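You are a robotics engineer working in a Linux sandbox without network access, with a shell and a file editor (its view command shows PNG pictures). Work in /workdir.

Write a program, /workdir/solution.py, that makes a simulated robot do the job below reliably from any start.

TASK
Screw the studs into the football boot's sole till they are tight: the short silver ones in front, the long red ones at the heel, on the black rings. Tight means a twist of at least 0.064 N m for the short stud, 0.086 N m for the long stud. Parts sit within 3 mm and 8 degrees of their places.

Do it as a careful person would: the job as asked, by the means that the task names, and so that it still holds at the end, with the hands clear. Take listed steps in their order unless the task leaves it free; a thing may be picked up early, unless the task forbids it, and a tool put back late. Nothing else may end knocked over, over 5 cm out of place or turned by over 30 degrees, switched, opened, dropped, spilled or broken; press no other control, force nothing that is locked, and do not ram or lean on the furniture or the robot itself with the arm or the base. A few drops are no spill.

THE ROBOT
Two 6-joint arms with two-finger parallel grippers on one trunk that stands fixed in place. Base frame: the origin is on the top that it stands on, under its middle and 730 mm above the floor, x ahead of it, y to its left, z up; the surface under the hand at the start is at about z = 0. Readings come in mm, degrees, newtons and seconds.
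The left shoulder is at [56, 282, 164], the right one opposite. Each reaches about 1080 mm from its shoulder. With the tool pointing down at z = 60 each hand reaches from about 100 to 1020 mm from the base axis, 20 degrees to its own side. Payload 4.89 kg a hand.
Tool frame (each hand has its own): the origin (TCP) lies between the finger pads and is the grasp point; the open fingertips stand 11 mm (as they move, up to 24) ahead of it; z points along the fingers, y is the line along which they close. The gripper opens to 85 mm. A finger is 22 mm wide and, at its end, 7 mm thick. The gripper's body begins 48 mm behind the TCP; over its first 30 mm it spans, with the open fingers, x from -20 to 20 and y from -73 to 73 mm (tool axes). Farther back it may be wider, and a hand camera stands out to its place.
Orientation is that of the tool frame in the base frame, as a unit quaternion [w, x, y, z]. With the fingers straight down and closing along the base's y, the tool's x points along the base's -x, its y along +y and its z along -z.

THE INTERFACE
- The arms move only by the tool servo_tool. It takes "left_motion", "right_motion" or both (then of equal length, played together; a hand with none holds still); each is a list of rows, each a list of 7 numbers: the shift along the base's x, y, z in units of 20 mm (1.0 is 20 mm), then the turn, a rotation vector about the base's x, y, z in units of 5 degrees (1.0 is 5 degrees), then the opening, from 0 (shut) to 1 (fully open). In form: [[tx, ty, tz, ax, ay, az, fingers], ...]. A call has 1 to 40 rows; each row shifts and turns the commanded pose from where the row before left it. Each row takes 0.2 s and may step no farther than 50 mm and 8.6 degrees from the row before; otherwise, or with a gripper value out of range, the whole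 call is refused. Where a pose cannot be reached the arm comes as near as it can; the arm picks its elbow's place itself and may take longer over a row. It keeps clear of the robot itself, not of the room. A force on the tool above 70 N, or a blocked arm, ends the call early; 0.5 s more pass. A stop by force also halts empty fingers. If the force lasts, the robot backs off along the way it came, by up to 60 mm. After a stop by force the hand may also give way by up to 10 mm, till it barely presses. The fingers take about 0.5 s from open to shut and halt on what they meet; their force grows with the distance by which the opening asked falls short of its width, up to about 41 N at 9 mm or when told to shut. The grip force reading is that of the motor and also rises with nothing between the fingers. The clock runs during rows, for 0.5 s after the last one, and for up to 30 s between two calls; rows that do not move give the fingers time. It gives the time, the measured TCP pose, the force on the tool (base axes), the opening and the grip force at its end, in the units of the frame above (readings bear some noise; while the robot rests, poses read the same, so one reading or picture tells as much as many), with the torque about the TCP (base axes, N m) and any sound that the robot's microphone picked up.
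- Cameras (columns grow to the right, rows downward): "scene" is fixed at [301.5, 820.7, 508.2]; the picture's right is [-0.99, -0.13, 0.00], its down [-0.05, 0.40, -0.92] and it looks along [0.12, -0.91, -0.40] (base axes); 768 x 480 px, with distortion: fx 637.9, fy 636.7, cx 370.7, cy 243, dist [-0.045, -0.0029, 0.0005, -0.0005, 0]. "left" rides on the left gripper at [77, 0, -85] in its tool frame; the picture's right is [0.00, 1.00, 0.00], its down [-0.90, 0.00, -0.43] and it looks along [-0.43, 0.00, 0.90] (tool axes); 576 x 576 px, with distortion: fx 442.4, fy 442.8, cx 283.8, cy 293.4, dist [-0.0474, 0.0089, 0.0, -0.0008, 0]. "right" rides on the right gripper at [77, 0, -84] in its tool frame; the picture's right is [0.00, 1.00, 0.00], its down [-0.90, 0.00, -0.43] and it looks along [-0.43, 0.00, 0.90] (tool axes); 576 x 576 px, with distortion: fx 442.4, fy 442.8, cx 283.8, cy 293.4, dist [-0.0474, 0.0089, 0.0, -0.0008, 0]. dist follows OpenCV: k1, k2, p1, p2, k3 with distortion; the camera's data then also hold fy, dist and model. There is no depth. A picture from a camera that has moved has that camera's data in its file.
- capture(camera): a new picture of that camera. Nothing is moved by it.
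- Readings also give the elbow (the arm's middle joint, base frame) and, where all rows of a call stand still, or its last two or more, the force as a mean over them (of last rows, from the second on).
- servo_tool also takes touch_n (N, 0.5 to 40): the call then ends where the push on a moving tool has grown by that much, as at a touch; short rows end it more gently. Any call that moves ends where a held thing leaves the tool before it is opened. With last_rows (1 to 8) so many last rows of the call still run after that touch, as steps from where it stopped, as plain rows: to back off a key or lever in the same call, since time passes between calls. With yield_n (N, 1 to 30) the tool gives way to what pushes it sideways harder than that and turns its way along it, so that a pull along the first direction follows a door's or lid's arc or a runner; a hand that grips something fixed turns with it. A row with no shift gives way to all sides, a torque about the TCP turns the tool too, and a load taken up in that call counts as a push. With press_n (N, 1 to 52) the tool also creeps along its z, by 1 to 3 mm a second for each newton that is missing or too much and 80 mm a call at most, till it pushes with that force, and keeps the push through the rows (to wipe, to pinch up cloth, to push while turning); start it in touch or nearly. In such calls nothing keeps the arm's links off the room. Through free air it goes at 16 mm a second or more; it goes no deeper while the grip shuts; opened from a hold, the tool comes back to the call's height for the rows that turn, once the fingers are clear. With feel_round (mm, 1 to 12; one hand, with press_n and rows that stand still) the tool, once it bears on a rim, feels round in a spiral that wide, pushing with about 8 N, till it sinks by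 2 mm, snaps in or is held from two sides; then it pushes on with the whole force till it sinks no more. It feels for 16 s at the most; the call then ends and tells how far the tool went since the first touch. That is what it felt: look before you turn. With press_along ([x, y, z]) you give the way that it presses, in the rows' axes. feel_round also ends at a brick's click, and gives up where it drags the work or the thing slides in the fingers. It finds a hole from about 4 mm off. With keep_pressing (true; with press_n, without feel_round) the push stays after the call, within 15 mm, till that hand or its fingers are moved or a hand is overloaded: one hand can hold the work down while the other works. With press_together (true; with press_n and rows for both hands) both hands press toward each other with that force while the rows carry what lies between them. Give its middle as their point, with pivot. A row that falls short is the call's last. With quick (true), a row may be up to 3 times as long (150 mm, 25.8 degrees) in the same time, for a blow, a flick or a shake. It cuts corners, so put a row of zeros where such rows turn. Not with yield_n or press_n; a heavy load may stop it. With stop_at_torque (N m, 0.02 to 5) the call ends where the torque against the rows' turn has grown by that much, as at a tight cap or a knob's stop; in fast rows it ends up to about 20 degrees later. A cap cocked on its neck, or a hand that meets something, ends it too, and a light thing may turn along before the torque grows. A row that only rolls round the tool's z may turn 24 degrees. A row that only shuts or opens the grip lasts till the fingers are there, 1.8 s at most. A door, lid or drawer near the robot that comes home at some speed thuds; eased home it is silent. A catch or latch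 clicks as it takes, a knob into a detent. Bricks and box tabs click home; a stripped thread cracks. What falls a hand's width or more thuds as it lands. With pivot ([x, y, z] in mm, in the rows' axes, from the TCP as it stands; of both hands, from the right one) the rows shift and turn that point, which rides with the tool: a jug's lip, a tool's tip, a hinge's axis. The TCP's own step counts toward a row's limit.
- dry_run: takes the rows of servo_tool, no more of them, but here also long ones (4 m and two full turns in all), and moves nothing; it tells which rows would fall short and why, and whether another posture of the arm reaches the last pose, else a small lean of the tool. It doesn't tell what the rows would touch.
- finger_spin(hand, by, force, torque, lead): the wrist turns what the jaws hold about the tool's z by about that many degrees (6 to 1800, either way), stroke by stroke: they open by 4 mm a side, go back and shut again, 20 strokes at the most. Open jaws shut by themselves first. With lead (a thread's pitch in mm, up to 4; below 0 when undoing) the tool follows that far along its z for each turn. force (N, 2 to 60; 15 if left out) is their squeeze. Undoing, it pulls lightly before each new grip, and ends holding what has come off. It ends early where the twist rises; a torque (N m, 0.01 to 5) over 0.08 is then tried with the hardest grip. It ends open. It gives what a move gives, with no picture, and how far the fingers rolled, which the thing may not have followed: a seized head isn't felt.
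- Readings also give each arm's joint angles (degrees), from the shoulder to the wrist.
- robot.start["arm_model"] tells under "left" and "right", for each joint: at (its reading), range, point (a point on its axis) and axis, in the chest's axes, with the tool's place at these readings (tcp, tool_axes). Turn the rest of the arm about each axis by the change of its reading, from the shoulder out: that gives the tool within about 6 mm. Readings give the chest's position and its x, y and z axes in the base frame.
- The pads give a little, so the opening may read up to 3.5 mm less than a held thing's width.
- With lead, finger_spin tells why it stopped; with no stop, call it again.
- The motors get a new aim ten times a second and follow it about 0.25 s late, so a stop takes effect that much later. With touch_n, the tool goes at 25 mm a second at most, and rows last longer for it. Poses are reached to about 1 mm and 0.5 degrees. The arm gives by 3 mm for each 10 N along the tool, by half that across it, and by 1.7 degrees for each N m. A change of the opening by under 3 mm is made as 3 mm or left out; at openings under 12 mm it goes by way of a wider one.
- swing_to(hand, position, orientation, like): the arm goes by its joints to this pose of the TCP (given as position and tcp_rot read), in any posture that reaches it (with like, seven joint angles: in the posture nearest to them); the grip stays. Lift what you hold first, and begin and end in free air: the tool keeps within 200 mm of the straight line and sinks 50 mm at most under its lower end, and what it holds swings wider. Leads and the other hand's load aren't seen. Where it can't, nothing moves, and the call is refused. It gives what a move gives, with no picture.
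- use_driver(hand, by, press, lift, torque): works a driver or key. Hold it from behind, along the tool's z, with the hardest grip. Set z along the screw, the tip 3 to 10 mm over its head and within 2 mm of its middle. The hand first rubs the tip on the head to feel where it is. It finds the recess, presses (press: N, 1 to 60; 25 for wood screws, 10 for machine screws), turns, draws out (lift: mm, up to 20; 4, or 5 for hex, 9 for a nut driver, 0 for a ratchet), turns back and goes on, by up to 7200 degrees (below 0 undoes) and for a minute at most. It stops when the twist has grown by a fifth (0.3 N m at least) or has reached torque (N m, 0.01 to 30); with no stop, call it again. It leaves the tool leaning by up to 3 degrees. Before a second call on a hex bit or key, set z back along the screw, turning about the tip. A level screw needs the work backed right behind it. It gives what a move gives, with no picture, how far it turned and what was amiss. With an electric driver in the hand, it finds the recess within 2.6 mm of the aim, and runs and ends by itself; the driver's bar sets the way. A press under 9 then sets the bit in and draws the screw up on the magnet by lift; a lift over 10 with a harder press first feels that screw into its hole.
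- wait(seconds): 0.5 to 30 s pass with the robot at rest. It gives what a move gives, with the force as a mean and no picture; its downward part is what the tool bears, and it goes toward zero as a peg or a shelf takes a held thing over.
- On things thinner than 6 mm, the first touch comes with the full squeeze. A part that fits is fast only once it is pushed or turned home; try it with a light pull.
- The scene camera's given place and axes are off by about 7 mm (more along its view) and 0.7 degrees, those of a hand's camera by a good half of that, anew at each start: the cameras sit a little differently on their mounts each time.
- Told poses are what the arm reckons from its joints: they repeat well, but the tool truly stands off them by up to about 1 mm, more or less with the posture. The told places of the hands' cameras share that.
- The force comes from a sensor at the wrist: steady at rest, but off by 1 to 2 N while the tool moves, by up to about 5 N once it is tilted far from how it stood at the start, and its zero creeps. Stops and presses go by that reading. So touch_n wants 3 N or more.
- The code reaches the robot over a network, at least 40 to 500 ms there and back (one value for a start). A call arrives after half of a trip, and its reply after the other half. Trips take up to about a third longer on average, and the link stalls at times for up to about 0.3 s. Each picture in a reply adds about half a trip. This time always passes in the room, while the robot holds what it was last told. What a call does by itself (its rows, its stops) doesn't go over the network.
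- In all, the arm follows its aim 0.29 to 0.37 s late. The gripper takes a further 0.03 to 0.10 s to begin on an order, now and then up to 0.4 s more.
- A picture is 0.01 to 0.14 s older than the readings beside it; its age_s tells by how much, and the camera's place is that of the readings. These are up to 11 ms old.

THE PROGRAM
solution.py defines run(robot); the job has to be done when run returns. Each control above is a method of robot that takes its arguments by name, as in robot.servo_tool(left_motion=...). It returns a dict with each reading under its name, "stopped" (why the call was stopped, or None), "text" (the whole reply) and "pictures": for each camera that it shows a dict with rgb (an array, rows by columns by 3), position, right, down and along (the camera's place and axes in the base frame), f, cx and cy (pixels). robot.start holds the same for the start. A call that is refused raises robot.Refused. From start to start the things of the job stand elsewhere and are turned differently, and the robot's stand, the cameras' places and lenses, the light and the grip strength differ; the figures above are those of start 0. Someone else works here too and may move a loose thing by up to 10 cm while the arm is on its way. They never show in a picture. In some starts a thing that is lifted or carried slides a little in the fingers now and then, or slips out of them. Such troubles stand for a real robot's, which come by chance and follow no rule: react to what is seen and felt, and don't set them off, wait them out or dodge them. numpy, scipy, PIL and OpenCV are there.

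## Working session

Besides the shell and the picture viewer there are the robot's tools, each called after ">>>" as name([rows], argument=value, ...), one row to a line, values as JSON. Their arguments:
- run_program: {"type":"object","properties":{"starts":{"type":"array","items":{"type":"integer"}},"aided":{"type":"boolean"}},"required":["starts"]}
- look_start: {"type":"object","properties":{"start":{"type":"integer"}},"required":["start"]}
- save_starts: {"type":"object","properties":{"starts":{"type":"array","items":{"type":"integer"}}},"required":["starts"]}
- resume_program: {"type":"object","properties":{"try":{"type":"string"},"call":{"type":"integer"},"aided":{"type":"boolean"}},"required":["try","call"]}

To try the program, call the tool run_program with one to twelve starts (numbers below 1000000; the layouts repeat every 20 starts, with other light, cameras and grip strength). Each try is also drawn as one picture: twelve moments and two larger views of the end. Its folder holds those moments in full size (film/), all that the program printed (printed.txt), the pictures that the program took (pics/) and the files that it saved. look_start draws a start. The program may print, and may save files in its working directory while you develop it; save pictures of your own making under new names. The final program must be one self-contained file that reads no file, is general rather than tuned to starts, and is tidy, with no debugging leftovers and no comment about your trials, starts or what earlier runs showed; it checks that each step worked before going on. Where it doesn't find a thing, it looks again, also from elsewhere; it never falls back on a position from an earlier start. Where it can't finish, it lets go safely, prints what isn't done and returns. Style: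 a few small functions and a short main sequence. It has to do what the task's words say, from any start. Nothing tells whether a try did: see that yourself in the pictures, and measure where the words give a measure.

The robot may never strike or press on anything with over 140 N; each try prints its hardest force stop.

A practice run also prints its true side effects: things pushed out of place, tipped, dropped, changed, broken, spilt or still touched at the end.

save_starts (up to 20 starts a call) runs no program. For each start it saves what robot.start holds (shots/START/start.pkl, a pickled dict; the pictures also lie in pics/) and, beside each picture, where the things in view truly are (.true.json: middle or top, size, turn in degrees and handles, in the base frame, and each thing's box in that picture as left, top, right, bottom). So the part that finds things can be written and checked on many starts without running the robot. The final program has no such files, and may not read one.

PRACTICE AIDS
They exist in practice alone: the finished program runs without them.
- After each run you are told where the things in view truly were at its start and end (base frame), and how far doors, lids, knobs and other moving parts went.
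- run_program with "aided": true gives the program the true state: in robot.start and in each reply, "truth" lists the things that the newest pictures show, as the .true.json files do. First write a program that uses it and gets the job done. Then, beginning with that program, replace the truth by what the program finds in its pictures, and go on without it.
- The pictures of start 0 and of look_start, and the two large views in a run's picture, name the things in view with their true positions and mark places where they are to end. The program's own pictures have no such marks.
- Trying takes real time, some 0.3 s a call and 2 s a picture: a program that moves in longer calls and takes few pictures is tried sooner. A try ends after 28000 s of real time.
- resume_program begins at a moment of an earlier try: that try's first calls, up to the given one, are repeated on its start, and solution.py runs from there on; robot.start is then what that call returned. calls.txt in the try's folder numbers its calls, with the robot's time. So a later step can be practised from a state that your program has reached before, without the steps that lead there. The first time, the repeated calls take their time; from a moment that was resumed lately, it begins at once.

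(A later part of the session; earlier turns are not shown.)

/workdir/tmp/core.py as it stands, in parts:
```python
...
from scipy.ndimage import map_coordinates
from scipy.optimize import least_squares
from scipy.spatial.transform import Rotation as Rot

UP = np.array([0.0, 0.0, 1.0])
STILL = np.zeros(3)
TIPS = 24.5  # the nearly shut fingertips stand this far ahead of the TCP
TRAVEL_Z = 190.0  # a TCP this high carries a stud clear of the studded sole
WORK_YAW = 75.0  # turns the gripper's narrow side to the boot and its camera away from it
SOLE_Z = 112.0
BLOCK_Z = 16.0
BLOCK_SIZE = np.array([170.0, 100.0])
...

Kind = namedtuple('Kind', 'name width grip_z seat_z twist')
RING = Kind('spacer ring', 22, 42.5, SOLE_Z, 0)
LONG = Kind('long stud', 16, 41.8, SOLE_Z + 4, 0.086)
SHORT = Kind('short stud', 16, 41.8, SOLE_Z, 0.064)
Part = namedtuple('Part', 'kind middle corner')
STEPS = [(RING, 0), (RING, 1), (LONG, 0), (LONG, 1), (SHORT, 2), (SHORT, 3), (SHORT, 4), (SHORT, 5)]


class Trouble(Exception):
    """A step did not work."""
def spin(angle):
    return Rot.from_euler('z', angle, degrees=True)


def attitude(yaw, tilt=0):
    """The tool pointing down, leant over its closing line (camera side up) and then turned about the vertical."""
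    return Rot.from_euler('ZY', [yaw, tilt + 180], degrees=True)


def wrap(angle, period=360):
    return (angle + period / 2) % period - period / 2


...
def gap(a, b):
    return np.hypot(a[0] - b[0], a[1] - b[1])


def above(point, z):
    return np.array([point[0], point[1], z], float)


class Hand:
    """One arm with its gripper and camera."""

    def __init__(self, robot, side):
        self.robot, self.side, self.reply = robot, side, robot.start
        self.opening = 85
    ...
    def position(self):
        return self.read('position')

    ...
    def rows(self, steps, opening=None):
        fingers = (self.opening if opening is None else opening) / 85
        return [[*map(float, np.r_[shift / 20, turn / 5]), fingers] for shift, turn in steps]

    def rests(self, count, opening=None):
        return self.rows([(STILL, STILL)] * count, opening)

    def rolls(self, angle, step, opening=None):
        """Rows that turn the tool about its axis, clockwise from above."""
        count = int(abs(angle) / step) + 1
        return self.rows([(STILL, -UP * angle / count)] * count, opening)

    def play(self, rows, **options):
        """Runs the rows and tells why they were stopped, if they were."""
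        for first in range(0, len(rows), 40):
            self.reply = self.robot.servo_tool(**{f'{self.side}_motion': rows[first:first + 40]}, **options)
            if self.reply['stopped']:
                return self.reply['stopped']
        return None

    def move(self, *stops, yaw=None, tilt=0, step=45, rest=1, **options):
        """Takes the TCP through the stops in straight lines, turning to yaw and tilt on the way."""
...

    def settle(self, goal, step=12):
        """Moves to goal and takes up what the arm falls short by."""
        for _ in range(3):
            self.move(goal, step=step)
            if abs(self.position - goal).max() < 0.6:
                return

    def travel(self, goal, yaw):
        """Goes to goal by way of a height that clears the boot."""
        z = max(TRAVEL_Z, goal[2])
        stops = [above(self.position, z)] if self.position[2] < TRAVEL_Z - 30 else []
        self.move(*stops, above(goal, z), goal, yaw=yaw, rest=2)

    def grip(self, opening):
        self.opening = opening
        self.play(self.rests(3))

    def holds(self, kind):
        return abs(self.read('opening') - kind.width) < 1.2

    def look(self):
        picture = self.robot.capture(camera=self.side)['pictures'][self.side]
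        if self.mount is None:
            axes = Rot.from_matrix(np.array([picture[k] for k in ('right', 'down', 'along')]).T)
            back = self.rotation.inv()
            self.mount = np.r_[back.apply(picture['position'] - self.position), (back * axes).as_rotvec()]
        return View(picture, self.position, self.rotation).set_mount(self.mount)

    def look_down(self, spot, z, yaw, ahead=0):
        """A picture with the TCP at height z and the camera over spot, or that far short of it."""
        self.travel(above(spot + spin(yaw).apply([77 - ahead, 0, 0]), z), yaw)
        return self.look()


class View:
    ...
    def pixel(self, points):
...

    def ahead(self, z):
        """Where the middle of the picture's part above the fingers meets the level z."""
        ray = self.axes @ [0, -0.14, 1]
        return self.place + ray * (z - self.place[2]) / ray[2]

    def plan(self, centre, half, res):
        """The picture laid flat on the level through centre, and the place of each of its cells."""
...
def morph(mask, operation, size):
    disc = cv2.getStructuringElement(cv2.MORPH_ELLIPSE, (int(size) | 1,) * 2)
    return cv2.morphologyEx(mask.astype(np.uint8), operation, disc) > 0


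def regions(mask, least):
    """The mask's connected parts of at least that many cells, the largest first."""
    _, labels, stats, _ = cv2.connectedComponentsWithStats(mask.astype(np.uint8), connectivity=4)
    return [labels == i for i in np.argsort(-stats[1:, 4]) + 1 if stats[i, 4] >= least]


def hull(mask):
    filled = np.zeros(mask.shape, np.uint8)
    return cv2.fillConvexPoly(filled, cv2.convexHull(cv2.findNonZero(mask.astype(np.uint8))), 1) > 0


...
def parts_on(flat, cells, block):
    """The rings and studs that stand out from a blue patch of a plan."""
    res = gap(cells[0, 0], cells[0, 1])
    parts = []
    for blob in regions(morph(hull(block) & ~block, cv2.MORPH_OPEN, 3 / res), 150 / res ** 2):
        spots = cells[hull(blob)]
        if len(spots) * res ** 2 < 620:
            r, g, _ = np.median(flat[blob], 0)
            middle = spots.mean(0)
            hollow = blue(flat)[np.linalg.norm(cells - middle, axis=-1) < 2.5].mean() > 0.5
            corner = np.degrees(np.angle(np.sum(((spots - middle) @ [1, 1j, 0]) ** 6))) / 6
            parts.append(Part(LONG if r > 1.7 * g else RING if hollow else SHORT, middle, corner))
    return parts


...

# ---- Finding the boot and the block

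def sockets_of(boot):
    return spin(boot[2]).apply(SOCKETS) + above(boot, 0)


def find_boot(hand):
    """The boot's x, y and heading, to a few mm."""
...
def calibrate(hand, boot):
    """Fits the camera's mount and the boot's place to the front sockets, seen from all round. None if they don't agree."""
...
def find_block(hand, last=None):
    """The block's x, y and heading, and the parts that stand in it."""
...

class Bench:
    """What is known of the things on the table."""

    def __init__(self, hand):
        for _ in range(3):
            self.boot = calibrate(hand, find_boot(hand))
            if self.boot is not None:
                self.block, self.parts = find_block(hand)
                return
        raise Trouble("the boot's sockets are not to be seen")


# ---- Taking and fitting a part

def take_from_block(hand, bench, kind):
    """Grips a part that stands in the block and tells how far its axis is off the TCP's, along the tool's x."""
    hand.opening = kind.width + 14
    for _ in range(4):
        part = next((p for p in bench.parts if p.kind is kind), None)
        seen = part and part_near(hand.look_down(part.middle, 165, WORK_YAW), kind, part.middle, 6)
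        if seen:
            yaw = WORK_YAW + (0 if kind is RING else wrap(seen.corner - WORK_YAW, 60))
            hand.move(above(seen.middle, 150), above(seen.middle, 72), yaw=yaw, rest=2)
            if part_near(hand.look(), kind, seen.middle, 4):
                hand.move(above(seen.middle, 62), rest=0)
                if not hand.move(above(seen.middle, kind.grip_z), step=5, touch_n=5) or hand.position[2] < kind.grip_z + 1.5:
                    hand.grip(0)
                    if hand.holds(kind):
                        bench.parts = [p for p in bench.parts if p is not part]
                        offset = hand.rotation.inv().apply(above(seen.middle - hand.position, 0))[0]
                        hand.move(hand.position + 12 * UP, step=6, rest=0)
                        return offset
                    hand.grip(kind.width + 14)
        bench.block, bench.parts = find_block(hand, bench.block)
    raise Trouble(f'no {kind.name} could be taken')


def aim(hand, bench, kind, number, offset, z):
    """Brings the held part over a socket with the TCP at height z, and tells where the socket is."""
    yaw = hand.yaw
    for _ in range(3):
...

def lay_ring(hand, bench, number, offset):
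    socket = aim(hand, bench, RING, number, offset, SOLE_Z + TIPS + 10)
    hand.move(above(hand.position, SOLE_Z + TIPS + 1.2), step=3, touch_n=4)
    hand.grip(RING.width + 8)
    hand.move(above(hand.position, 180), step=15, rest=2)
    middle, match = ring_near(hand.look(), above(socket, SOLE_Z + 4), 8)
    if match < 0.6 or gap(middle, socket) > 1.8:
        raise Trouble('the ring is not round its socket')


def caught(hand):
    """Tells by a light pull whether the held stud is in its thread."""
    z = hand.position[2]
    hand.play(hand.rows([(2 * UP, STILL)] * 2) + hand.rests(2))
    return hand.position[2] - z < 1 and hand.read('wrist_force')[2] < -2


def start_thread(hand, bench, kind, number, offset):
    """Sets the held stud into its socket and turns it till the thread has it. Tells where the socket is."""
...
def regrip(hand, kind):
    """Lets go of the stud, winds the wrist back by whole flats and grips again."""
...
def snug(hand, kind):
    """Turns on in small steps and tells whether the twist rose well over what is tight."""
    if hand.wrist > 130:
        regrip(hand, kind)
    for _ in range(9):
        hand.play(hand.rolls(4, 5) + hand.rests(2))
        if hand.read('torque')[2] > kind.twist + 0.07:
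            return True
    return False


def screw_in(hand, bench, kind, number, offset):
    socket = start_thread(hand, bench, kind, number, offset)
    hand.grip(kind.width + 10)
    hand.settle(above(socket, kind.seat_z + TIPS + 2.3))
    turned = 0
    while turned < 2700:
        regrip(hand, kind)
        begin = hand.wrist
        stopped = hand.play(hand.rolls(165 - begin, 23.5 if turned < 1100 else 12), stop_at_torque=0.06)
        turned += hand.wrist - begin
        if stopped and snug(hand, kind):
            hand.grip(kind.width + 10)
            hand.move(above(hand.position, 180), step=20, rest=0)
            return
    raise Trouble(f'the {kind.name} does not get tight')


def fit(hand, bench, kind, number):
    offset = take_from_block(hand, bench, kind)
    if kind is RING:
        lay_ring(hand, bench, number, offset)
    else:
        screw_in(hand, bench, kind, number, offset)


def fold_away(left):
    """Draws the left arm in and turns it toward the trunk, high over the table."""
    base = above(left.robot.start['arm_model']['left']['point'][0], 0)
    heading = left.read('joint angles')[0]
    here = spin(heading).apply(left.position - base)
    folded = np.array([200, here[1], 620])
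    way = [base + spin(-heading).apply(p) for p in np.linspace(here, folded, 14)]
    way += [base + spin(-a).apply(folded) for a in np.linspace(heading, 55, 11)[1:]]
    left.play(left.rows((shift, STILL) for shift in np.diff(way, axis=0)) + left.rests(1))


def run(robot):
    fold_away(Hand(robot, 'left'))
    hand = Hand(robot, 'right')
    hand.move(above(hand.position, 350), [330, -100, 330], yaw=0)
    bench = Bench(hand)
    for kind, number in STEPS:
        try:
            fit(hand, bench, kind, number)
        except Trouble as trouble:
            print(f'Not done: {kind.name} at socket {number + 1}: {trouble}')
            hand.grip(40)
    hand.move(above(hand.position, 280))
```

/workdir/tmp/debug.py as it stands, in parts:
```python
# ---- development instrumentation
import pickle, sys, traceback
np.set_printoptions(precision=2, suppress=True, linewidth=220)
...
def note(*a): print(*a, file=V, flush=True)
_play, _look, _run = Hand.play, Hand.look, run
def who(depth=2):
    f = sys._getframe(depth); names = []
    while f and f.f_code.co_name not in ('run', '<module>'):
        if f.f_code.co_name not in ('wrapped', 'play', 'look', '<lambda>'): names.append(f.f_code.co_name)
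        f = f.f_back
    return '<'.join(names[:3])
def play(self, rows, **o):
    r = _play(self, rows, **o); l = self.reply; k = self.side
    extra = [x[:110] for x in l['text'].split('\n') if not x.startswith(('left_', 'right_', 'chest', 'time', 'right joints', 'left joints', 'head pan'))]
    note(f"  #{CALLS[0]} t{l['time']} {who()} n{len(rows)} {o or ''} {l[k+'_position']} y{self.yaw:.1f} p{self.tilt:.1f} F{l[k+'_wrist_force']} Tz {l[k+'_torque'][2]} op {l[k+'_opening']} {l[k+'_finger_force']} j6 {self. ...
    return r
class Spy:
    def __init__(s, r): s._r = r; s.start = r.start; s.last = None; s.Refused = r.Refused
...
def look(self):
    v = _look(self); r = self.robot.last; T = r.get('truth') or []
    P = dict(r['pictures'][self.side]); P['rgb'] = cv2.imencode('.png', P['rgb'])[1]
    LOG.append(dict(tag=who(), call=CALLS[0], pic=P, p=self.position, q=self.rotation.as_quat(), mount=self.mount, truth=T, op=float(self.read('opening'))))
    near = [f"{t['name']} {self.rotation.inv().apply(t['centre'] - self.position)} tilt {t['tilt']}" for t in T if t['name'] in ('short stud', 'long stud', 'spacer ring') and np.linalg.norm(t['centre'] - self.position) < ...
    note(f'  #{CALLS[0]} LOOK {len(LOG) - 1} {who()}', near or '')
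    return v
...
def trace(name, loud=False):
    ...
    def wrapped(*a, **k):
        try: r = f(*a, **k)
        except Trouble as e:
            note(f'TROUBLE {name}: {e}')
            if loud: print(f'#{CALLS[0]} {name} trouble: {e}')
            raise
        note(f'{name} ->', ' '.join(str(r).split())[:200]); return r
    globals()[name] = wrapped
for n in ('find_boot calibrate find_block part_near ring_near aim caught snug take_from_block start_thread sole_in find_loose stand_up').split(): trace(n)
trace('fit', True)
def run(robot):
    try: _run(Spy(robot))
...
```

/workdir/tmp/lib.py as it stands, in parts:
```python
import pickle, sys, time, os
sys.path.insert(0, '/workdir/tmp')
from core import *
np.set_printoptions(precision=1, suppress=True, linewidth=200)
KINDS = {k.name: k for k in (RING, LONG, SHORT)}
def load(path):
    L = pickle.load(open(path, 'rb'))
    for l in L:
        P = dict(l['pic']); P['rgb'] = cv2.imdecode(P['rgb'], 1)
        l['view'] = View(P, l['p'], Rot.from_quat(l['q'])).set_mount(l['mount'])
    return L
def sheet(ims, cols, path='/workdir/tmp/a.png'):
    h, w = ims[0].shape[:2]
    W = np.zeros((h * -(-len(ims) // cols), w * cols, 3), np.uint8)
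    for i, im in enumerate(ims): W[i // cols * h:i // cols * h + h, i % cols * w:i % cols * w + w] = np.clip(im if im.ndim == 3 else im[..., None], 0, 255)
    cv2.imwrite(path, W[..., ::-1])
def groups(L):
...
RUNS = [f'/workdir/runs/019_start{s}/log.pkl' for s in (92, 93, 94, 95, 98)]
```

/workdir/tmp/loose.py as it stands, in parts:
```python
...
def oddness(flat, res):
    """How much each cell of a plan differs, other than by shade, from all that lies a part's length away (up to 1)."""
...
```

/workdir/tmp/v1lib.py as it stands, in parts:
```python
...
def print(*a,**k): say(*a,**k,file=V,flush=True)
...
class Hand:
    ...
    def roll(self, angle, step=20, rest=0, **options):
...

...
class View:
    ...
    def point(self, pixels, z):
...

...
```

```bash
cd /workdir && cat runs/018_start*/verbose.txt | grep -o "\[['\"].*" | grep -v "stud \[\|ring \[" | sed -E 's/[0-9.]+/N/g' | sort | uniq -c | sort -rn | head -20; grep -rh "left the tool" runs/*/printed.txt runs/*/verbose.txt 2>/dev/null | head -3 | cut -c1-400; python - <<'EOF'
import re, glob, numpy as np
out = {}
for f in sorted(glob.glob('runs/018_start*/verbose.txt')):
    tot = 0; last = None; res = []
    for l in open(f):
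        m = re.search(r'j6 (-?[\d.]+)', l)
        if m:
            j = float(m.group(1))
            if 'stop_at_torque' in l: tot += j - last
            last = j
        if l.startswith('snug -> True'): res.append(round(tot)); tot = 0
    print(f[5:16], res)
EOF
```

```text
     76 ['stopped in row N (right hand): the torque grew by the amount asked; the commanded pose is now the measured on']
     10 ['stopped in row N (right hand): the torque grew by the amount asked; the commanded pose is now the measured one']
     ['head pan, tilt: [2.0, 59.2]', 'stopped in row 3 (right hand): the held thing left the tool; the commanded pose is now the measured one']
     ['stopped in row 3 (right hand): the held thing left the tool; the commanded pose is now the measured one']
     ['heard: thud', 'stopped in row 7 (right hand): the held thing left the tool; the commanded pose is now the measured one']
018_start80 [1943, 1973, 1939, 2033, 2017, 2051]
018_start81 [1990, 1947, 1971, 1971, 1941, 1947]
018_start82 [1975, 1970, 1977, 1935, 1978, 1973]
018_start83 [1974, 1983, 1939, 1983, 1978, 1979]
018_start84 [1976, 1984, 1974, 1979, 1979, 1977]
018_start85 [1971, 1973, 1972, 1984, 1981, 1956]
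018_start86 [1989, 1989, 1971, 1974, 1972, 1971]
018_start87 [1987, 1984, 2058, 1986, 2011, 1994]
018_start88 [1943, 1981, 1943, 1977, 1943, 1936]
018_start89 [1991, 1998, 2039, 2047, 1971, 2073]
018_start90 [1972, 1977, 2019, 1996, 2034, 2048]
018_start91 [1990, 1988, 1989, 1959, 1986, 1988]
```

```bash
cd /workdir/tmp && python - <<'EOF'
s = open('core_v2.py').read()
def rep(a, b):
    global s
    assert s.count(a) == 1, (s.count(a), a)
    s = s.replace(a, b)

rep("from scipy.optimize import least_squares\n", "from scipy.optimize import differential_evolution, least_squares\n")
rep('''Kind = namedtuple('Kind', 'name width grip_z seat_z twist')
RING = Kind('spacer ring', 22, 42.5, SOLE_Z, 0)
LONG = Kind('long stud', 16, 41.8, SOLE_Z + 4, 0.086)
SHORT = Kind('short stud', 16, 41.8, SOLE_Z, 0.064)
Part = namedtuple('Part', 'kind middle corner')
STEPS = [(RING, 0), (RING, 1), (LONG, 0), (LONG, 1), (SHORT, 2), (SHORT, 3), (SHORT, 4), (SHORT, 5)]
''', '''# A part's rims are given by radius and height over the middle of its hexagon or ring.
Kind = namedtuple('Kind', 'name width grip_z seat_z twist rims')
HEXAGON = ((8, -4.5), (8, 4.5))
RING = Kind('spacer ring', 22, 42.5, SOLE_Z, 0, ((11, -2), (11, 2), (6.3, 2)))
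LONG = Kind('long stud', 16, 41.8, SOLE_Z + 4, 0.086, ((2.2, -10.5), *HEXAGON, (4.5, 13.5)))
SHORT = Kind('short stud', 16, 41.8, SOLE_Z, 0.064, ((2.2, -10.5), *HEXAGON, (5, 9.5)))
STEPS = [(RING, 0), (RING, 1), (LONG, 0), (LONG, 1), (SHORT, 2), (SHORT, 3), (SHORT, 4), (SHORT, 5)]
LEANS = (0, 40, 90, 110, 180)  # a stud rests upright, on its shank's edge, on a flat, on its cone or upside down

Part = namedtuple('Part', 'kind middle heading lean')  # headed where it leans to, or else to a corner
Box = namedtuple('Box', 'x y heading length width top')
''')
rep("parts.append(Part(LONG if r > 1.7 * g else RING if hollow else SHORT, middle, corner))", "parts.append(Part(LONG if r > 1.7 * g else RING if hollow else SHORT, middle, corner, 0))")
rep("wrap(seen.corner - WORK_YAW, 60)", "wrap(seen.heading - WORK_YAW, 60)")
rep('''        """Runs the rows and tells why they were stopped, if they were."""
        for first in range(0, len(rows), 40):
            self.reply = self.robot.servo_tool(**{f'{self.side}_motion': rows[first:first + 40]}, **options)
            if self.reply['stopped']:
                return self.reply['stopped']
        return None
''', '''        """Runs the rows and tells whether one of the options stopped them."""
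        for first in range(0, len(rows), 40):
            self.reply = self.robot.servo_tool(**{f'{self.side}_motion': rows[first:first + 40]}, **options)
            if self.reply['stopped']:
                if not options:
                    raise Trouble(self.reply['stopped'])
                return True
        return False
''')
rep('''    def grip(self, opening):
''', '''    def rise(self):
        self.move(above(self.position, max(TRAVEL_Z, self.position[2])), tilt=self.tilt, step=25)

    def grip(self, opening):
''')
rep('''def above(point, z):
    return np.array([point[0], point[1], z], float)
''', '''def above(point, z):
    return np.array([point[0], point[1], z], float)


def outside(box, points):
    """How far points lie outside an upright box."""
    along, across, up = spin(-box.heading).apply(points - above(box, box.top)).T
    return np.max([abs(along) - box.length / 2, abs(across) - box.width / 2, up], axis=0)
''')
rep('''# ---- Finding the boot and the block
''', '''def oddness(flat, res, kind):
    """How much each cell of a plan differs from all that lies a part's length away (up to 1). Shadows are no studs."""
    flat = cv2.GaussianBlur(flat, (0, 0), 0.7)
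    light = flat.sum(-1) + 30
    tint = (flat + 10) / light[..., None]
    odd = np.ones_like(light)
    for shift in spin(np.arange(0, 360, 20)[:, None]).apply([28 / res, 0, 0])[:, :2].astype(int):
        contrast = np.log(light / np.roll(light, shift, (0, 1))) * (-1 if kind is RING else 1)
        odd = np.minimum(odd, 10 * np.linalg.norm(tint - np.roll(tint, shift, (0, 1)), axis=-1) + 2 * np.maximum(contrast - 0.2, 0))
    return odd


def specks_in(view, kind):
    """Where things of the part's size and colour seem to lie on the table."""
    flat, cells = view.plan(view.ahead(8), 230, 1)
    odd = (oddness(flat, 1, kind) > 0.35) & (view.pixel(cells)[..., 1] < 360)
    for blob in regions(morph(odd, cv2.MORPH_OPEN, 5), 90):
        r, g, b = colour = np.median(flat[blob], 0)
        dark = colour.mean() < np.median(flat[morph(blob, cv2.MORPH_DILATE, 35)].mean(-1))
        alike = r > 1.7 * g if kind is LONG else 0.8 * b < r < 1.4 * b and dark == (kind is RING)
        if alike and np.ptp(cells[blob], axis=0).max() < 45:
            yield cells[hull(blob)].mean(0)


def grain(flat):
    """The edges in a plan, as complex numbers at twice their normal's angle; a clear edge has length 1."""
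    dy, dx = np.gradient(np.log(cv2.GaussianBlur(flat, (0, 0), 0.8) + 20), axis=(0, 1))
    return ((dx + 1j * dy) ** 2).sum(-1) / ((dx ** 2 + dy ** 2).sum(-1) + 0.06 ** 2)


def edges_of(kind):
    """Short pieces of a part's edges, each by its two ends."""
    turns, pieces = np.arange(0, 361, 10)[:, None], []
    for radius, height in kind.rims:
        off_flat = wrap(turns - 30, 60) * ((radius, height) in HEXAGON)
        rim = spin(turns).apply([radius, 0, 0]) / np.cos(np.radians(off_flat)) + height * UP
        pieces += zip(rim, rim[1:])
        if (radius, height) == HEXAGON[0]:
            pieces += [(corner + h * UP, corner + (h + 1) * UP) for corner in rim[:-1:6] for h in range(9)]
    return np.array(pieces)


def part_in(views, kind, spot):
    """The part near spot whose place and edges best explain the views, and how well they do (about 100 and more)."""
    res, half = 0.4, 60
    flats = [view.plan(spot, half, res)[0] for view in views]
    blobs = [cv2.GaussianBlur(oddness(flat, res, kind), (0, 0), 7 / res) for flat in flats]
    grains = [grain(flat) for flat in flats]
    pieces, (radii, heights) = edges_of(kind), np.transpose(kind.rims)

    def read(plan, points):
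        return map_coordinates(plan, [(points[..., 1] - spot[1] + half) / res, (points[..., 0] - spot[0] + half) / res], order=1)

    def misfit(x, lean):
        turn = (spin(x[3][:, None]) * Rot.from_euler('YZ', [lean, 30 * (lean % 180 > 0)], degrees=True)).as_matrix()
        ends = pieces.transpose(1, 0, 2)[:, None] @ turn.transpose(0, 2, 1) + x[:3].T[:, None]
        score = 0
        for view, blob, edges in zip(views, blobs, grains):
            toward = (view.place - spot) @ turn / np.linalg.norm(view.place - spot)
            onward = pieces.mean(1) + np.multiply.outer([2, 5, 9], toward[:, None])
            shown = (np.hypot(onward[..., 0], onward[..., 1]) > np.interp(onward[..., 2], heights, radii, 0, 0)).all(0)
            a, b = view.cast(ends, spot[2])
            way = (b - a) @ [1, 1j, 0]
            match = -(read(edges, (a + b) / 2) * np.exp(-2j * np.angle(way))).real
            score += ((match - 0.25) * abs(way) * shown).sum(1)
            score += 100 * read(blob, view.cast(x[:3].T, spot[2])) / blob[75:-75, 75:-75].max()
        return -score / len(views)

    bounds = [*zip(spot - [14, 14, 20], spot + [14, 14, 20]), (-200, 200)]
    fits = {lean: differential_evolution(misfit, bounds, (lean,), 'rand1bin', 150, 15, 0.002, (0.3, 0.8), 0.9, seed=0,
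                                         polish=False, updating='deferred', vectorized=True)
            for lean in ([0] if kind is RING else LEANS)}
    lean = min(fits, key=lambda lean: fits[lean].fun)
    return Part(kind, fits[lean].x[:3], fits[lean].x[3], lean), -fits[lean].fun


# ---- Finding the boot and the block
''')
rep('''    def ahead(self, z):
        """Where the middle of the picture's part above the fingers meets the level z."""
        ray = self.axes @ [0, -0.14, 1]
        return self.place + ray * (z - self.place[2]) / ray[2]
''', '''    def cast(self, points, z):
        """Where the lines of sight to the points meet the level z."""
        rays = points - self.place
        return self.place + rays * (z - self.place[2]) / rays[..., 2:]

    def ahead(self, z):
        """Where the middle of the picture's part above the fingers meets the level z."""
        return self.cast(self.place + self.axes @ [0, -0.14, 1], z)
''')
i = s.index('class Bench:'); j = s.index('# ---- Taking and fitting a part')
s = s[:i] + '''class Bench:
    """What is known of the things on the table."""

    def __init__(self):
        self.boot = self.block = None
        self.parts, self.fitted = [], []

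    def survey(self, hand):
        for _ in range(3):
            self.boot = calibrate(hand, find_boot(hand))
            if self.boot is not None:
                self.block, self.parts = find_block(hand)
                return
        raise Trouble("the boot's sockets are not to be seen")

    @property
    def clearing(self):
        """A place with room all round, past the block's end that is away from the boot."""
        way = spin(self.block[2]).apply([170, 0, 0])
        return above(self.block, 0) - way * np.sign(way[:2] @ (self.boot - self.block)[:2])

    @property
    def far_x(self):
        """The hand keeps short of this, where the leaflet may stand."""
        return max(self.boot[0], self.block[0]) + 170

    def boxes(self):
        """The boot, the block and all else that is in the hand's way."""
        boxes = [Box(*self.boot, 274, 104, SOLE_Z), Box(*self.block, *BLOCK_SIZE, BLOCK_Z), Box(*self.boot, 280, 120, 12)]
        boxes += [Box(*part.middle[:2], 0, 20, 20, 36) for part in self.parts]
        boxes += [Box(*sockets_of(self.boot)[n, :2], 0, 18, 18, 134) for kind, n in self.fitted if kind is not RING]
        return boxes + [Box(self.far_x + 500, 0, 0, 1000, 2000, 300)]

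    def stray_at(self, view, speck, kind):
        """The true place of a speck that may lie on the sole or the block. None if it belongs there or is out of reach."""
        raised = [view.cast(speck, box.top + 8) for box in self.boxes()[:2] if outside(box, view.cast(speck, box.top + 8) - 9 * UP) < 0]
        spot = raised[0] if raised else speck
        known = [p.middle for p in self.parts] + [sockets_of(self.boot)[n] for k, n in self.fitted if k is kind]
        return spot if 110 < spot[0] < self.far_x - 55 and all(np.linalg.norm(spot - k) > 16 for k in known) else None


# ---- Getting back a part that has got away

def find_stray(hand, bench, kind):
    """Searches the table, beginning near the hand, and looks at whatever may be the part from three sides."""
    middle = (bench.boot + bench.block) / 2
    posts = [middle + [x, y, 0] for x in (-110, 110) for y in (-400, -150, 100, 300)]
    tried = []
    for post in sorted(posts, key=lambda post: gap(post, hand.position)):
        hand.opening = 60
        view = hand.look_down(above(post, 0), 300, 90)
        for spot in (bench.stray_at(view, speck, kind) for speck in specks_in(view, kind)):
            if spot is not None and all(gap(spot, other) > 5 for other in tried):
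                tried.append(spot)
                place = above(spot, max(spot[2] + 77, 165 * (gap(spot, bench.boot) < 270)))
                hand.travel(place, 90)
                views = []
                for yaw in 90, 0, -90:
                    hand.move(place, yaw=yaw, rest=2)
                    views.append(hand.look())
                part, score = part_in(views, kind, spot)
                if score > 90:
                    return part
    raise Trouble(f'the {kind.name} is not to be seen')


def gripper_points(opening):
    """Points on the outside of the fingers, the body and the camera, in the tool frame."""
    inner = opening / 2
    sections = [(11, inner, TIPS), (11, inner + 7, TIPS), (11, inner + 14, -5), (14, inner + 32, -25), (20, 68, -55), (38, 25, -75)]
    points = [(x * i, y * j, z) for x, y, z in sections for i in (-1, 0, 1) for j in (-1, 1)]
    return np.array(points + [(x, y, -70) for x in (60, 100) for y in (-25, 25)])


def plan_grasp(hand, bench, part):
    """A grasp on a stray part that is clear of all else and lets it be turned nearest to upright.

    Gives the TCP's place, yaw and tilt, and the tilt at which to set the part down.
    """
    boxes = [box for box in bench.boxes() if box.top > part.middle[2]]
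    midway = hand.yaw + hand.wrist
    options = []
    for yaw in midway + wrap(part.heading + np.arange(0, 360, 90 if part.lean % 180 else 60) - midway):
        for tilt in 0, -18, 20, 40:
            held = [-7 * np.sign(tilt), 0, TIPS - 3] if part.kind is RING else [-2.5 * (part.lean > 0), 0, TIPS - 4]
            tcp = part.middle - attitude(yaw, tilt).apply(held)
            points = tcp + attitude(yaw, tilt).apply(gripper_points(32))
            room = min(4, *(outside(box, points).min() for box in boxes))
            righted = np.clip(tilt - part.lean * np.cos(np.radians(yaw - part.heading)), -20, 72)
            if room > -3 and abs(yaw - midway) < 160:
                options.append(((room, round(abs(righted - tilt)), -abs(tilt), -abs(yaw - midway)), (tcp, yaw, tilt, righted)))
    if not options:
        raise Trouble(f'the {part.kind.name} lies out of reach')
    return max(options, key=lambda option: option[0])[1]


def caught(hand):
    """Tells by a light pull whether what the fingers hold is fast."""
    z = hand.position[2]
    hand.play(hand.rows([(2 * UP, STILL)] * 2) + hand.rests(2))
    return hand.position[2] - z < 1 and hand.read('wrist_force')[2] < -2


def pick_up(hand, kind, tcp, yaw, tilt):
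    """Grips a stray part and lifts it. Tells where the TCP stood."""
    hand.opening = 32
    hand.rise()
    hand.move(above(tcp, hand.position[2]), yaw=yaw, tilt=tilt)
    touched = hand.move(tcp + 22 * UP, tilt=tilt, touch_n=6)
    if not touched:
        hand.settle(tcp + 20 * UP, tilt=tilt)
        touched = hand.move(tcp - 3 * UP * (kind is RING), tilt=tilt, step=2, touch_n=3)
    if touched:
        hand.play(hand.rows([(UP, STILL)]))
    if hand.position[2] > tcp[2] + 6:
        raise Trouble(f'the way to the {kind.name} is blocked')
    hand.grip(0)
    stood = hand.position
    if hand.read('opening') < 10 or caught(hand):
        raise Trouble(f'the {kind.name} could not be picked up')
    hand.rise()
    return stood


def set_down(hand, bench, tilt):
    """Sets what the fingers hold on the table."""
    hand.travel(above(bench.clearing, TRAVEL_Z), -45)
    hand.move(above(bench.clearing, 70), above(bench.clearing, 45), tilt=tilt, rest=2)
    hand.move(above(bench.clearing, 5), tilt=tilt, step=2, touch_n=3)
    hand.grip(32)
    hand.rise()


def take_stray(hand, bench, kind):
    """Like take_from_block, for a part that lies about. It is first stood upright where there is room."""
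    for _ in range(6):
        part = find_stray(hand, bench, kind)
        tcp, yaw, tilt, righted = plan_grasp(hand, bench, part)
        stood = pick_up(hand, kind, tcp, yaw, tilt)
        if part.lean == tilt == 0 and hand.holds(kind):
            hand.move(hand.position, yaw=WORK_YAW)
            return attitude(yaw).inv().apply(part.middle - stood)[0]
        set_down(hand, bench, righted)
    raise Trouble(f'the {kind.name} does not stay upright')


def let_go(hand, bench):
    """Frees the fingers without dropping anything and lifts them clear."""
    if hand.opening == 0 and hand.read('opening') > 10 and not caught(hand):
        hand.rise()
        set_down(hand, bench, 0)
    hand.grip(32)
    hand.rise()


''' + s[j:]
rep('''def caught(hand):
    """Tells by a light pull whether the held stud is in its thread."""
    z = hand.position[2]
    hand.play(hand.rows([(2 * UP, STILL)] * 2) + hand.rests(2))
    return hand.position[2] - z < 1 and hand.read('wrist_force')[2] < -2


''', '')
rep('''    def settle(self, goal, step=12):
        """Moves to goal and takes up what the arm falls short by."""
        for _ in range(3):
            self.move(goal, step=step)
''', '''    def settle(self, goal, tilt=0):
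        """Moves to goal and takes up what the arm falls short by."""
        for _ in range(3):
            self.move(goal, tilt=tilt, step=12)
''')
rep('''    if hand.wrist > 130:
        regrip(hand, kind)
    for _ in range(9):
        hand.play(hand.rolls(4, 5) + hand.rests(2))
''', '''    if hand.wrist > 130:
        regrip(hand, kind)
    for _ in range(14):
        hand.play(hand.rolls(2.5, 5) + hand.rests(2))
''')
rep('''            hand.grip(kind.width + 10)
            hand.move(above(hand.position, 180), step=20, rest=0)
            return
    raise Trouble(f'the {kind.name} does not get tight')
''', '''            break
    if not 1500 < turned < 2700:
        raise Trouble(f'the {kind.name} does not get tight on its seat')
    hand.grip(kind.width + 10)
    hand.move(above(hand.position, 180), step=20, rest=0)
''')
i = s.index('def fit(hand'); j = s.index('def fold_away')
s = s[:i] + '''def fit(hand, bench, kind, number):
    """Fits one part to its socket, going after it if it gets away."""
    for take in take_from_block, take_stray, take_stray, take_stray:
        try:
            offset = take(hand, bench, kind)
            (lay_ring if kind is RING else screw_in)(hand, bench, kind, number, offset)
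            bench.fitted.append((kind, number))
            return
        except Trouble as trouble:
            print(f'Socket {number + 1}: {trouble}')
            let_go(hand, bench)


''' + s[j:]
rep("def lay_ring(hand, bench, number, offset):\n    socket = aim(hand, bench, RING, number", "def lay_ring(hand, bench, kind, number, offset):\n    socket = aim(hand, bench, kind, number")
rep("hand.grip(RING.width + 8)", "hand.grip(kind.width + 8)")
i = s.index('def run(robot)')
s = s[:i] + '''def run(robot):
    hand, bench = Hand(robot, 'right'), Bench()
    try:
        fold_away(Hand(robot, 'left'))
        hand.move(above(hand.position, 350), [330, -100, 330], yaw=0)
        bench.survey(hand)
        for kind, number in STEPS:
            if kind is not LONG or (RING, number) in bench.fitted:
                fit(hand, bench, kind, number)
        hand.move(above(hand.position, 280))
    except (Trouble, robot.Refused) as trouble:
        print(f'Stopped: {trouble}')
        let_go(hand, bench)
    for kind, number in STEPS:
        if (kind, number) not in bench.fitted:
            print(f'Not done: the {kind.name} of socket {number + 1}')
'''
open('core.py', 'w').write(s)
EOF
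cat > t10.py <<'EOF'
from lib import *
rng = np.random.default_rng(0)
for r in RUNS:
    L = load(r); b = Bench(); b.boot, b.block = L[0]['boot'], L[0]['block']
    T = {tuple(t['centre']): t for l in L for t in l['truth'] if t['name'] in KINDS}
    hit = set(); false = []
    for l in L[:8]:
        for kind in KINDS.values():
            for sp in specks_in(l['view'], kind):
                sp = b.stray_at(l['view'], sp, kind)
                if sp is None: continue
                k = min(T, key=lambda k: gap(k, sp))
                if gap(k, sp) < 10 and T[k]['name'] == kind.name: hit.add(k)
                else: false.append(f'{kind.name[:5]}{sp}')
    print(r[-15:-8], 'missed', [(T[k]['name'], k) for k in T if all(gap(k, h) > 4 for h in hit)], 'false', *false)
    for g in groups(L):
        t = g[0]['part']; kind = KINDS[t['name']]; c = np.array(t['centre'])
        p, q = part_in([l['view'] for l in g], kind, c + rng.uniform(-5, 5, 3))
        e = p.middle + Rot.from_euler('ZY', [p.heading, p.lean], degrees=True).apply(UP) * {RING: 0, LONG: 1.5, SHORT: -0.5}[kind] - c
        print(f"   {kind.name[:5]} z{g[0]['z']} {t['tilt']}->{p.lean} {e} q{q:.0f}", end=';')
    print()
EOF
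time python t10.py
```

```text
start92 missed [('short stud', (300.0, -286.0, 8.0))] false space[310.  182.8 120. ]
   space z165 0->0 [-0.4 -0.3  0.8] q166;   space z165 0->0 [-0.3 -0.3  0.1] q157;   short z190 0->0 [ 0.2 -0.8 -0.1] q144;   short z190 90->90 [ 0.2 -0.3 -0. ] q134;   short z165 90->110 [-10.    1.8  10.1] q75;   short z85 90->180 [-17.2   5.4  -3.5] q93;   short z165 90->90 [ 0.3 -0.3 -0.5] q121;   short z85 90->90 [ 0.4 -0.2 -0.2] q126;   long  z165 105->40 [ 1.  -0.3 -2. ] q102;   long  z85 105->90 [ 0.1  0.5 -0.3] q101;   long  z165 105->90 [ 0.5  0.6 -1.4] q111;
start93 missed [('short stud', (611.0, 240.0, 8.0)), ('short stud', (598.0, 82.0, 8.0))] false space[341.9 159.4 120. ] space[359.4 198.9 120. ]
   space z165 180->0 [ 0.1 -0.8 -0. ] q167;   space z165 0->0 [ 0.1 -0.3 -0.3] q172;   short z165 43->40 [-0.4  0.2 -0.2] q125;   short z165 90->90 [ 0.5  0.3 -0.3] q126;   short z85 90->90 [0.5 0.3 0. ] q131;   short z165 90->90 [-18.6   9.8   0.2] q108;   short z85 90->110 [-16.    9.9  -0.2] q90;   long  z165 90->90 [-0.4 -0.3  0.1] q126;   long  z85 90->90 [-0.4 -0.4 -0.2] q134;   long  z165 90->90 [-0.2  0.6  0.1] q127;
start94 missed [('spacer ring', (516.0, 76.0, 2.0)), ('spacer ring', (541.0, -76.0, 2.0))] false space[ 397.5 -261.3    8. ] space[357.6 150.  120. ] space[364.5 153.6 120. ] space[437.  163.9 120. ] short[397.9 244.  120. ]
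   space z165 0->0 [-0.4  0.6  0.2] q174;   space z165 0->0 [-0.6  1.2  1. ] q169;   short z165 90->90 [0.1 0.7 1.3] q112;   short z85 90->90 [0.  0.5 0.9] q121;   short z190 37->40 [-1.5  0.3 -0.2] q134;   short z165 90->90 [-0.6  0.3 -0.1] q111;   short z165 90->90 [-0.1  0.3  0.7] q116;   short z85 90->90 [0.  0.2 0.2] q119;   long  z165 90->90 [-0.3  0.2 -0. ] q115;   long  z165 105->110 [-0.7 -0.2 -0. ] q121;   long  z85 105->110 [-0.7 -0.1  0.7] q123;
start95 missed [] false short[158.3  35.1 120. ] short[238.5  43.5 120. ] space[356.2 109.2 120. ] short[223.4  31.6 120. ]
   space z165 180->0 [-0.5  0.9 -0.6] q166;   space z190 0->0 [-0.7  0.5  0.1] q146;   short z165 114->110 [ 0.4  0.8 -0.4] q104;   short z85 114->110 [0.6 0.7 0.2] q105;   short z165 90->90 [-0.5  0.2 -0.2] q112;   short z165 90->90 [-0.2  0.3 -0.8] q110;   short z165 90->90 [ 0.6  0.3 -0.1] q113;   short z85 90->90 [ 0.7  0.  -0.3] q123;   long  z190 0->0 [-0.2  0.4 -0. ] q149;   long  z165 90->110 [  5.8  -6.5 -20.6] q77;   long  z85 90->110 [ 11.8  -8.5 -23.9] q72;
start98 missed [('spacer ring', (199.0, 90.0, 2.0))] false short[192.3  87.5   8. ] space[240.  174.1 120. ]
   space z165 0->0 [-14.7  -9.5   2.3] q130;   space z165 166->0 [13.2  9.4 -2.3] q130;   short z165 90->90 [0.4 1.1 0.6] q113;   short z85 90->90 [ 0.4  0.9 -0.3] q116;   short z190 90->90 [-0.3  0.4 -0.2] q99;   short z190 0->0 [-0.7  0.4 -0.1] q139;   short z165 180->180 [-0.3  0.1  0.6] q136;   short z85 180->180 [-0.3  0.1  0.2] q139;   long  z190 105->110 [0.  0.3 0. ] q127;   long  z165 105->110 [ 0.7 -0.   0.6] q124;   long  z85 105->110 [-0.3  1.  -1.8] q141;
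real	2m1.909s
user	2m1.511s
sys	0m0.696s
```

```bash
cd /workdir/tmp && python - <<'EOF'
s = open('core.py').read()
def rep(a, b):
    global s
    assert s.count(a) == 1, (s.count(a), a)
    s = s.replace(a, b)
rep("hand.move(tcp - 3 * UP * (kind is RING), tilt=tilt", "hand.move(tcp, tilt=tilt")
rep("held = [-7 * np.sign(tilt), 0, TIPS - 3] if part.kind is RING else [-2.5 * (part.lean > 0), 0, TIPS - 4]\n            tcp = part.middle - attitude(yaw, tilt).apply(held)",
    "aside = 7 * np.sign(tilt) if part.kind is RING else 2.5 * (part.lean > 0)\n            tcp = part.middle + attitude(yaw, tilt).apply([aside, 0, 4 - TIPS])")
rep("if score > 90:", "if score > (120 if kind is RING else 93):")
rep("tcp[2] + 6:", "tcp[2] + 7:")
open('core.py', 'w').write(s)
d = open('debug.py').read()
d = d.replace("sole_in find_loose stand_up", "sole_in part_in plan_grasp pick_up take_stray")
d = d.replace("trace('fit', True)\n", "")
d = d.replace("    r = _play(self, rows, **o); l = self.reply; k = self.side\n", "    try: return _play(self, rows, **o)\n    finally: noted(self, rows, o)\ndef noted(self, rows, o):\n    l = self.reply; k = self.side\n")
d = d.replace("extra or '')\n    return r\n", "extra or '')\n")
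d = d.replace("('wrapped', 'play', 'look', '<lambda>')", "('wrapped', 'play', 'noted', 'look', '<lambda>')")
d = d.replace("note(f'{name} ->', ' '.join(str(r).split())[:200]); return r", "note(f'{name} ->', re.sub(r'Kind\\(name=(.*?),.*?\\)\\)\\)', r'\\1', ' '.join(str(r).split()))[:200]); return r")
d = d.replace("import pickle, sys, traceback", "import pickle, re, sys, traceback")
d = d.replace("    note(f'  #{CALLS[0]} LOOK {len(LOG) - 1} {who()}', near or '')", "    if 'find_stray' in who(): near = [f\"{t['name']} {t['centre']} tilt {t['tilt']}\" for t in T if t['name'] in ('short stud', 'long stud', 'spacer ring') and gap(t['centre'], self.position) < 25]\n    note(f'  #{CALLS[0]} LOOK {len(LOG) - 1} {who()}', near or '')")
open('debug.py', 'w').write(d)
EOF
cat > drops.py <<'EOF'

# ---- deliberate drops
STEPS = [(RING, 0), (LONG, 0), (SHORT, 2)]
_aim = aim; DROPPED = set()
def aim(hand, bench, kind, number, offset, z):
    if (kind, number) not in DROPPED:
        DROPPED.add((kind, number))
        rng = np.random.default_rng(int(bench.boot[0] * 70 + bench.boot[1] * 10) + len(DROPPED))
        hand.move(above(hand.position, 190))
        d = above(sockets_of(bench.boot)[number], 190) - hand.position
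        n = int(np.linalg.norm(d) / 45) + 1; k = rng.integers(0, n + 1)
        hand.play(hand.rows([(d / n, STILL)] * k) + hand.rows([(d / n, STILL)] * (n - k), kind.width + 5) + hand.rests(3, kind.width + 5))
        hand.grip(0)
    return _aim(hand, bench, kind, number, offset, z)
def screw_in(hand, bench, kind, number, offset):
    start_thread(hand, bench, kind, number, offset)
    hand.grip(kind.width + 10)
    hand.move(above(hand.position, 180), step=20, rest=0)
EOF
cd .. && cat tmp/core.py tmp/debug.py tmp/drops.py > solution.py && python -c "import solution" && rm -f verbose.txt
```

```text
(no output)
```

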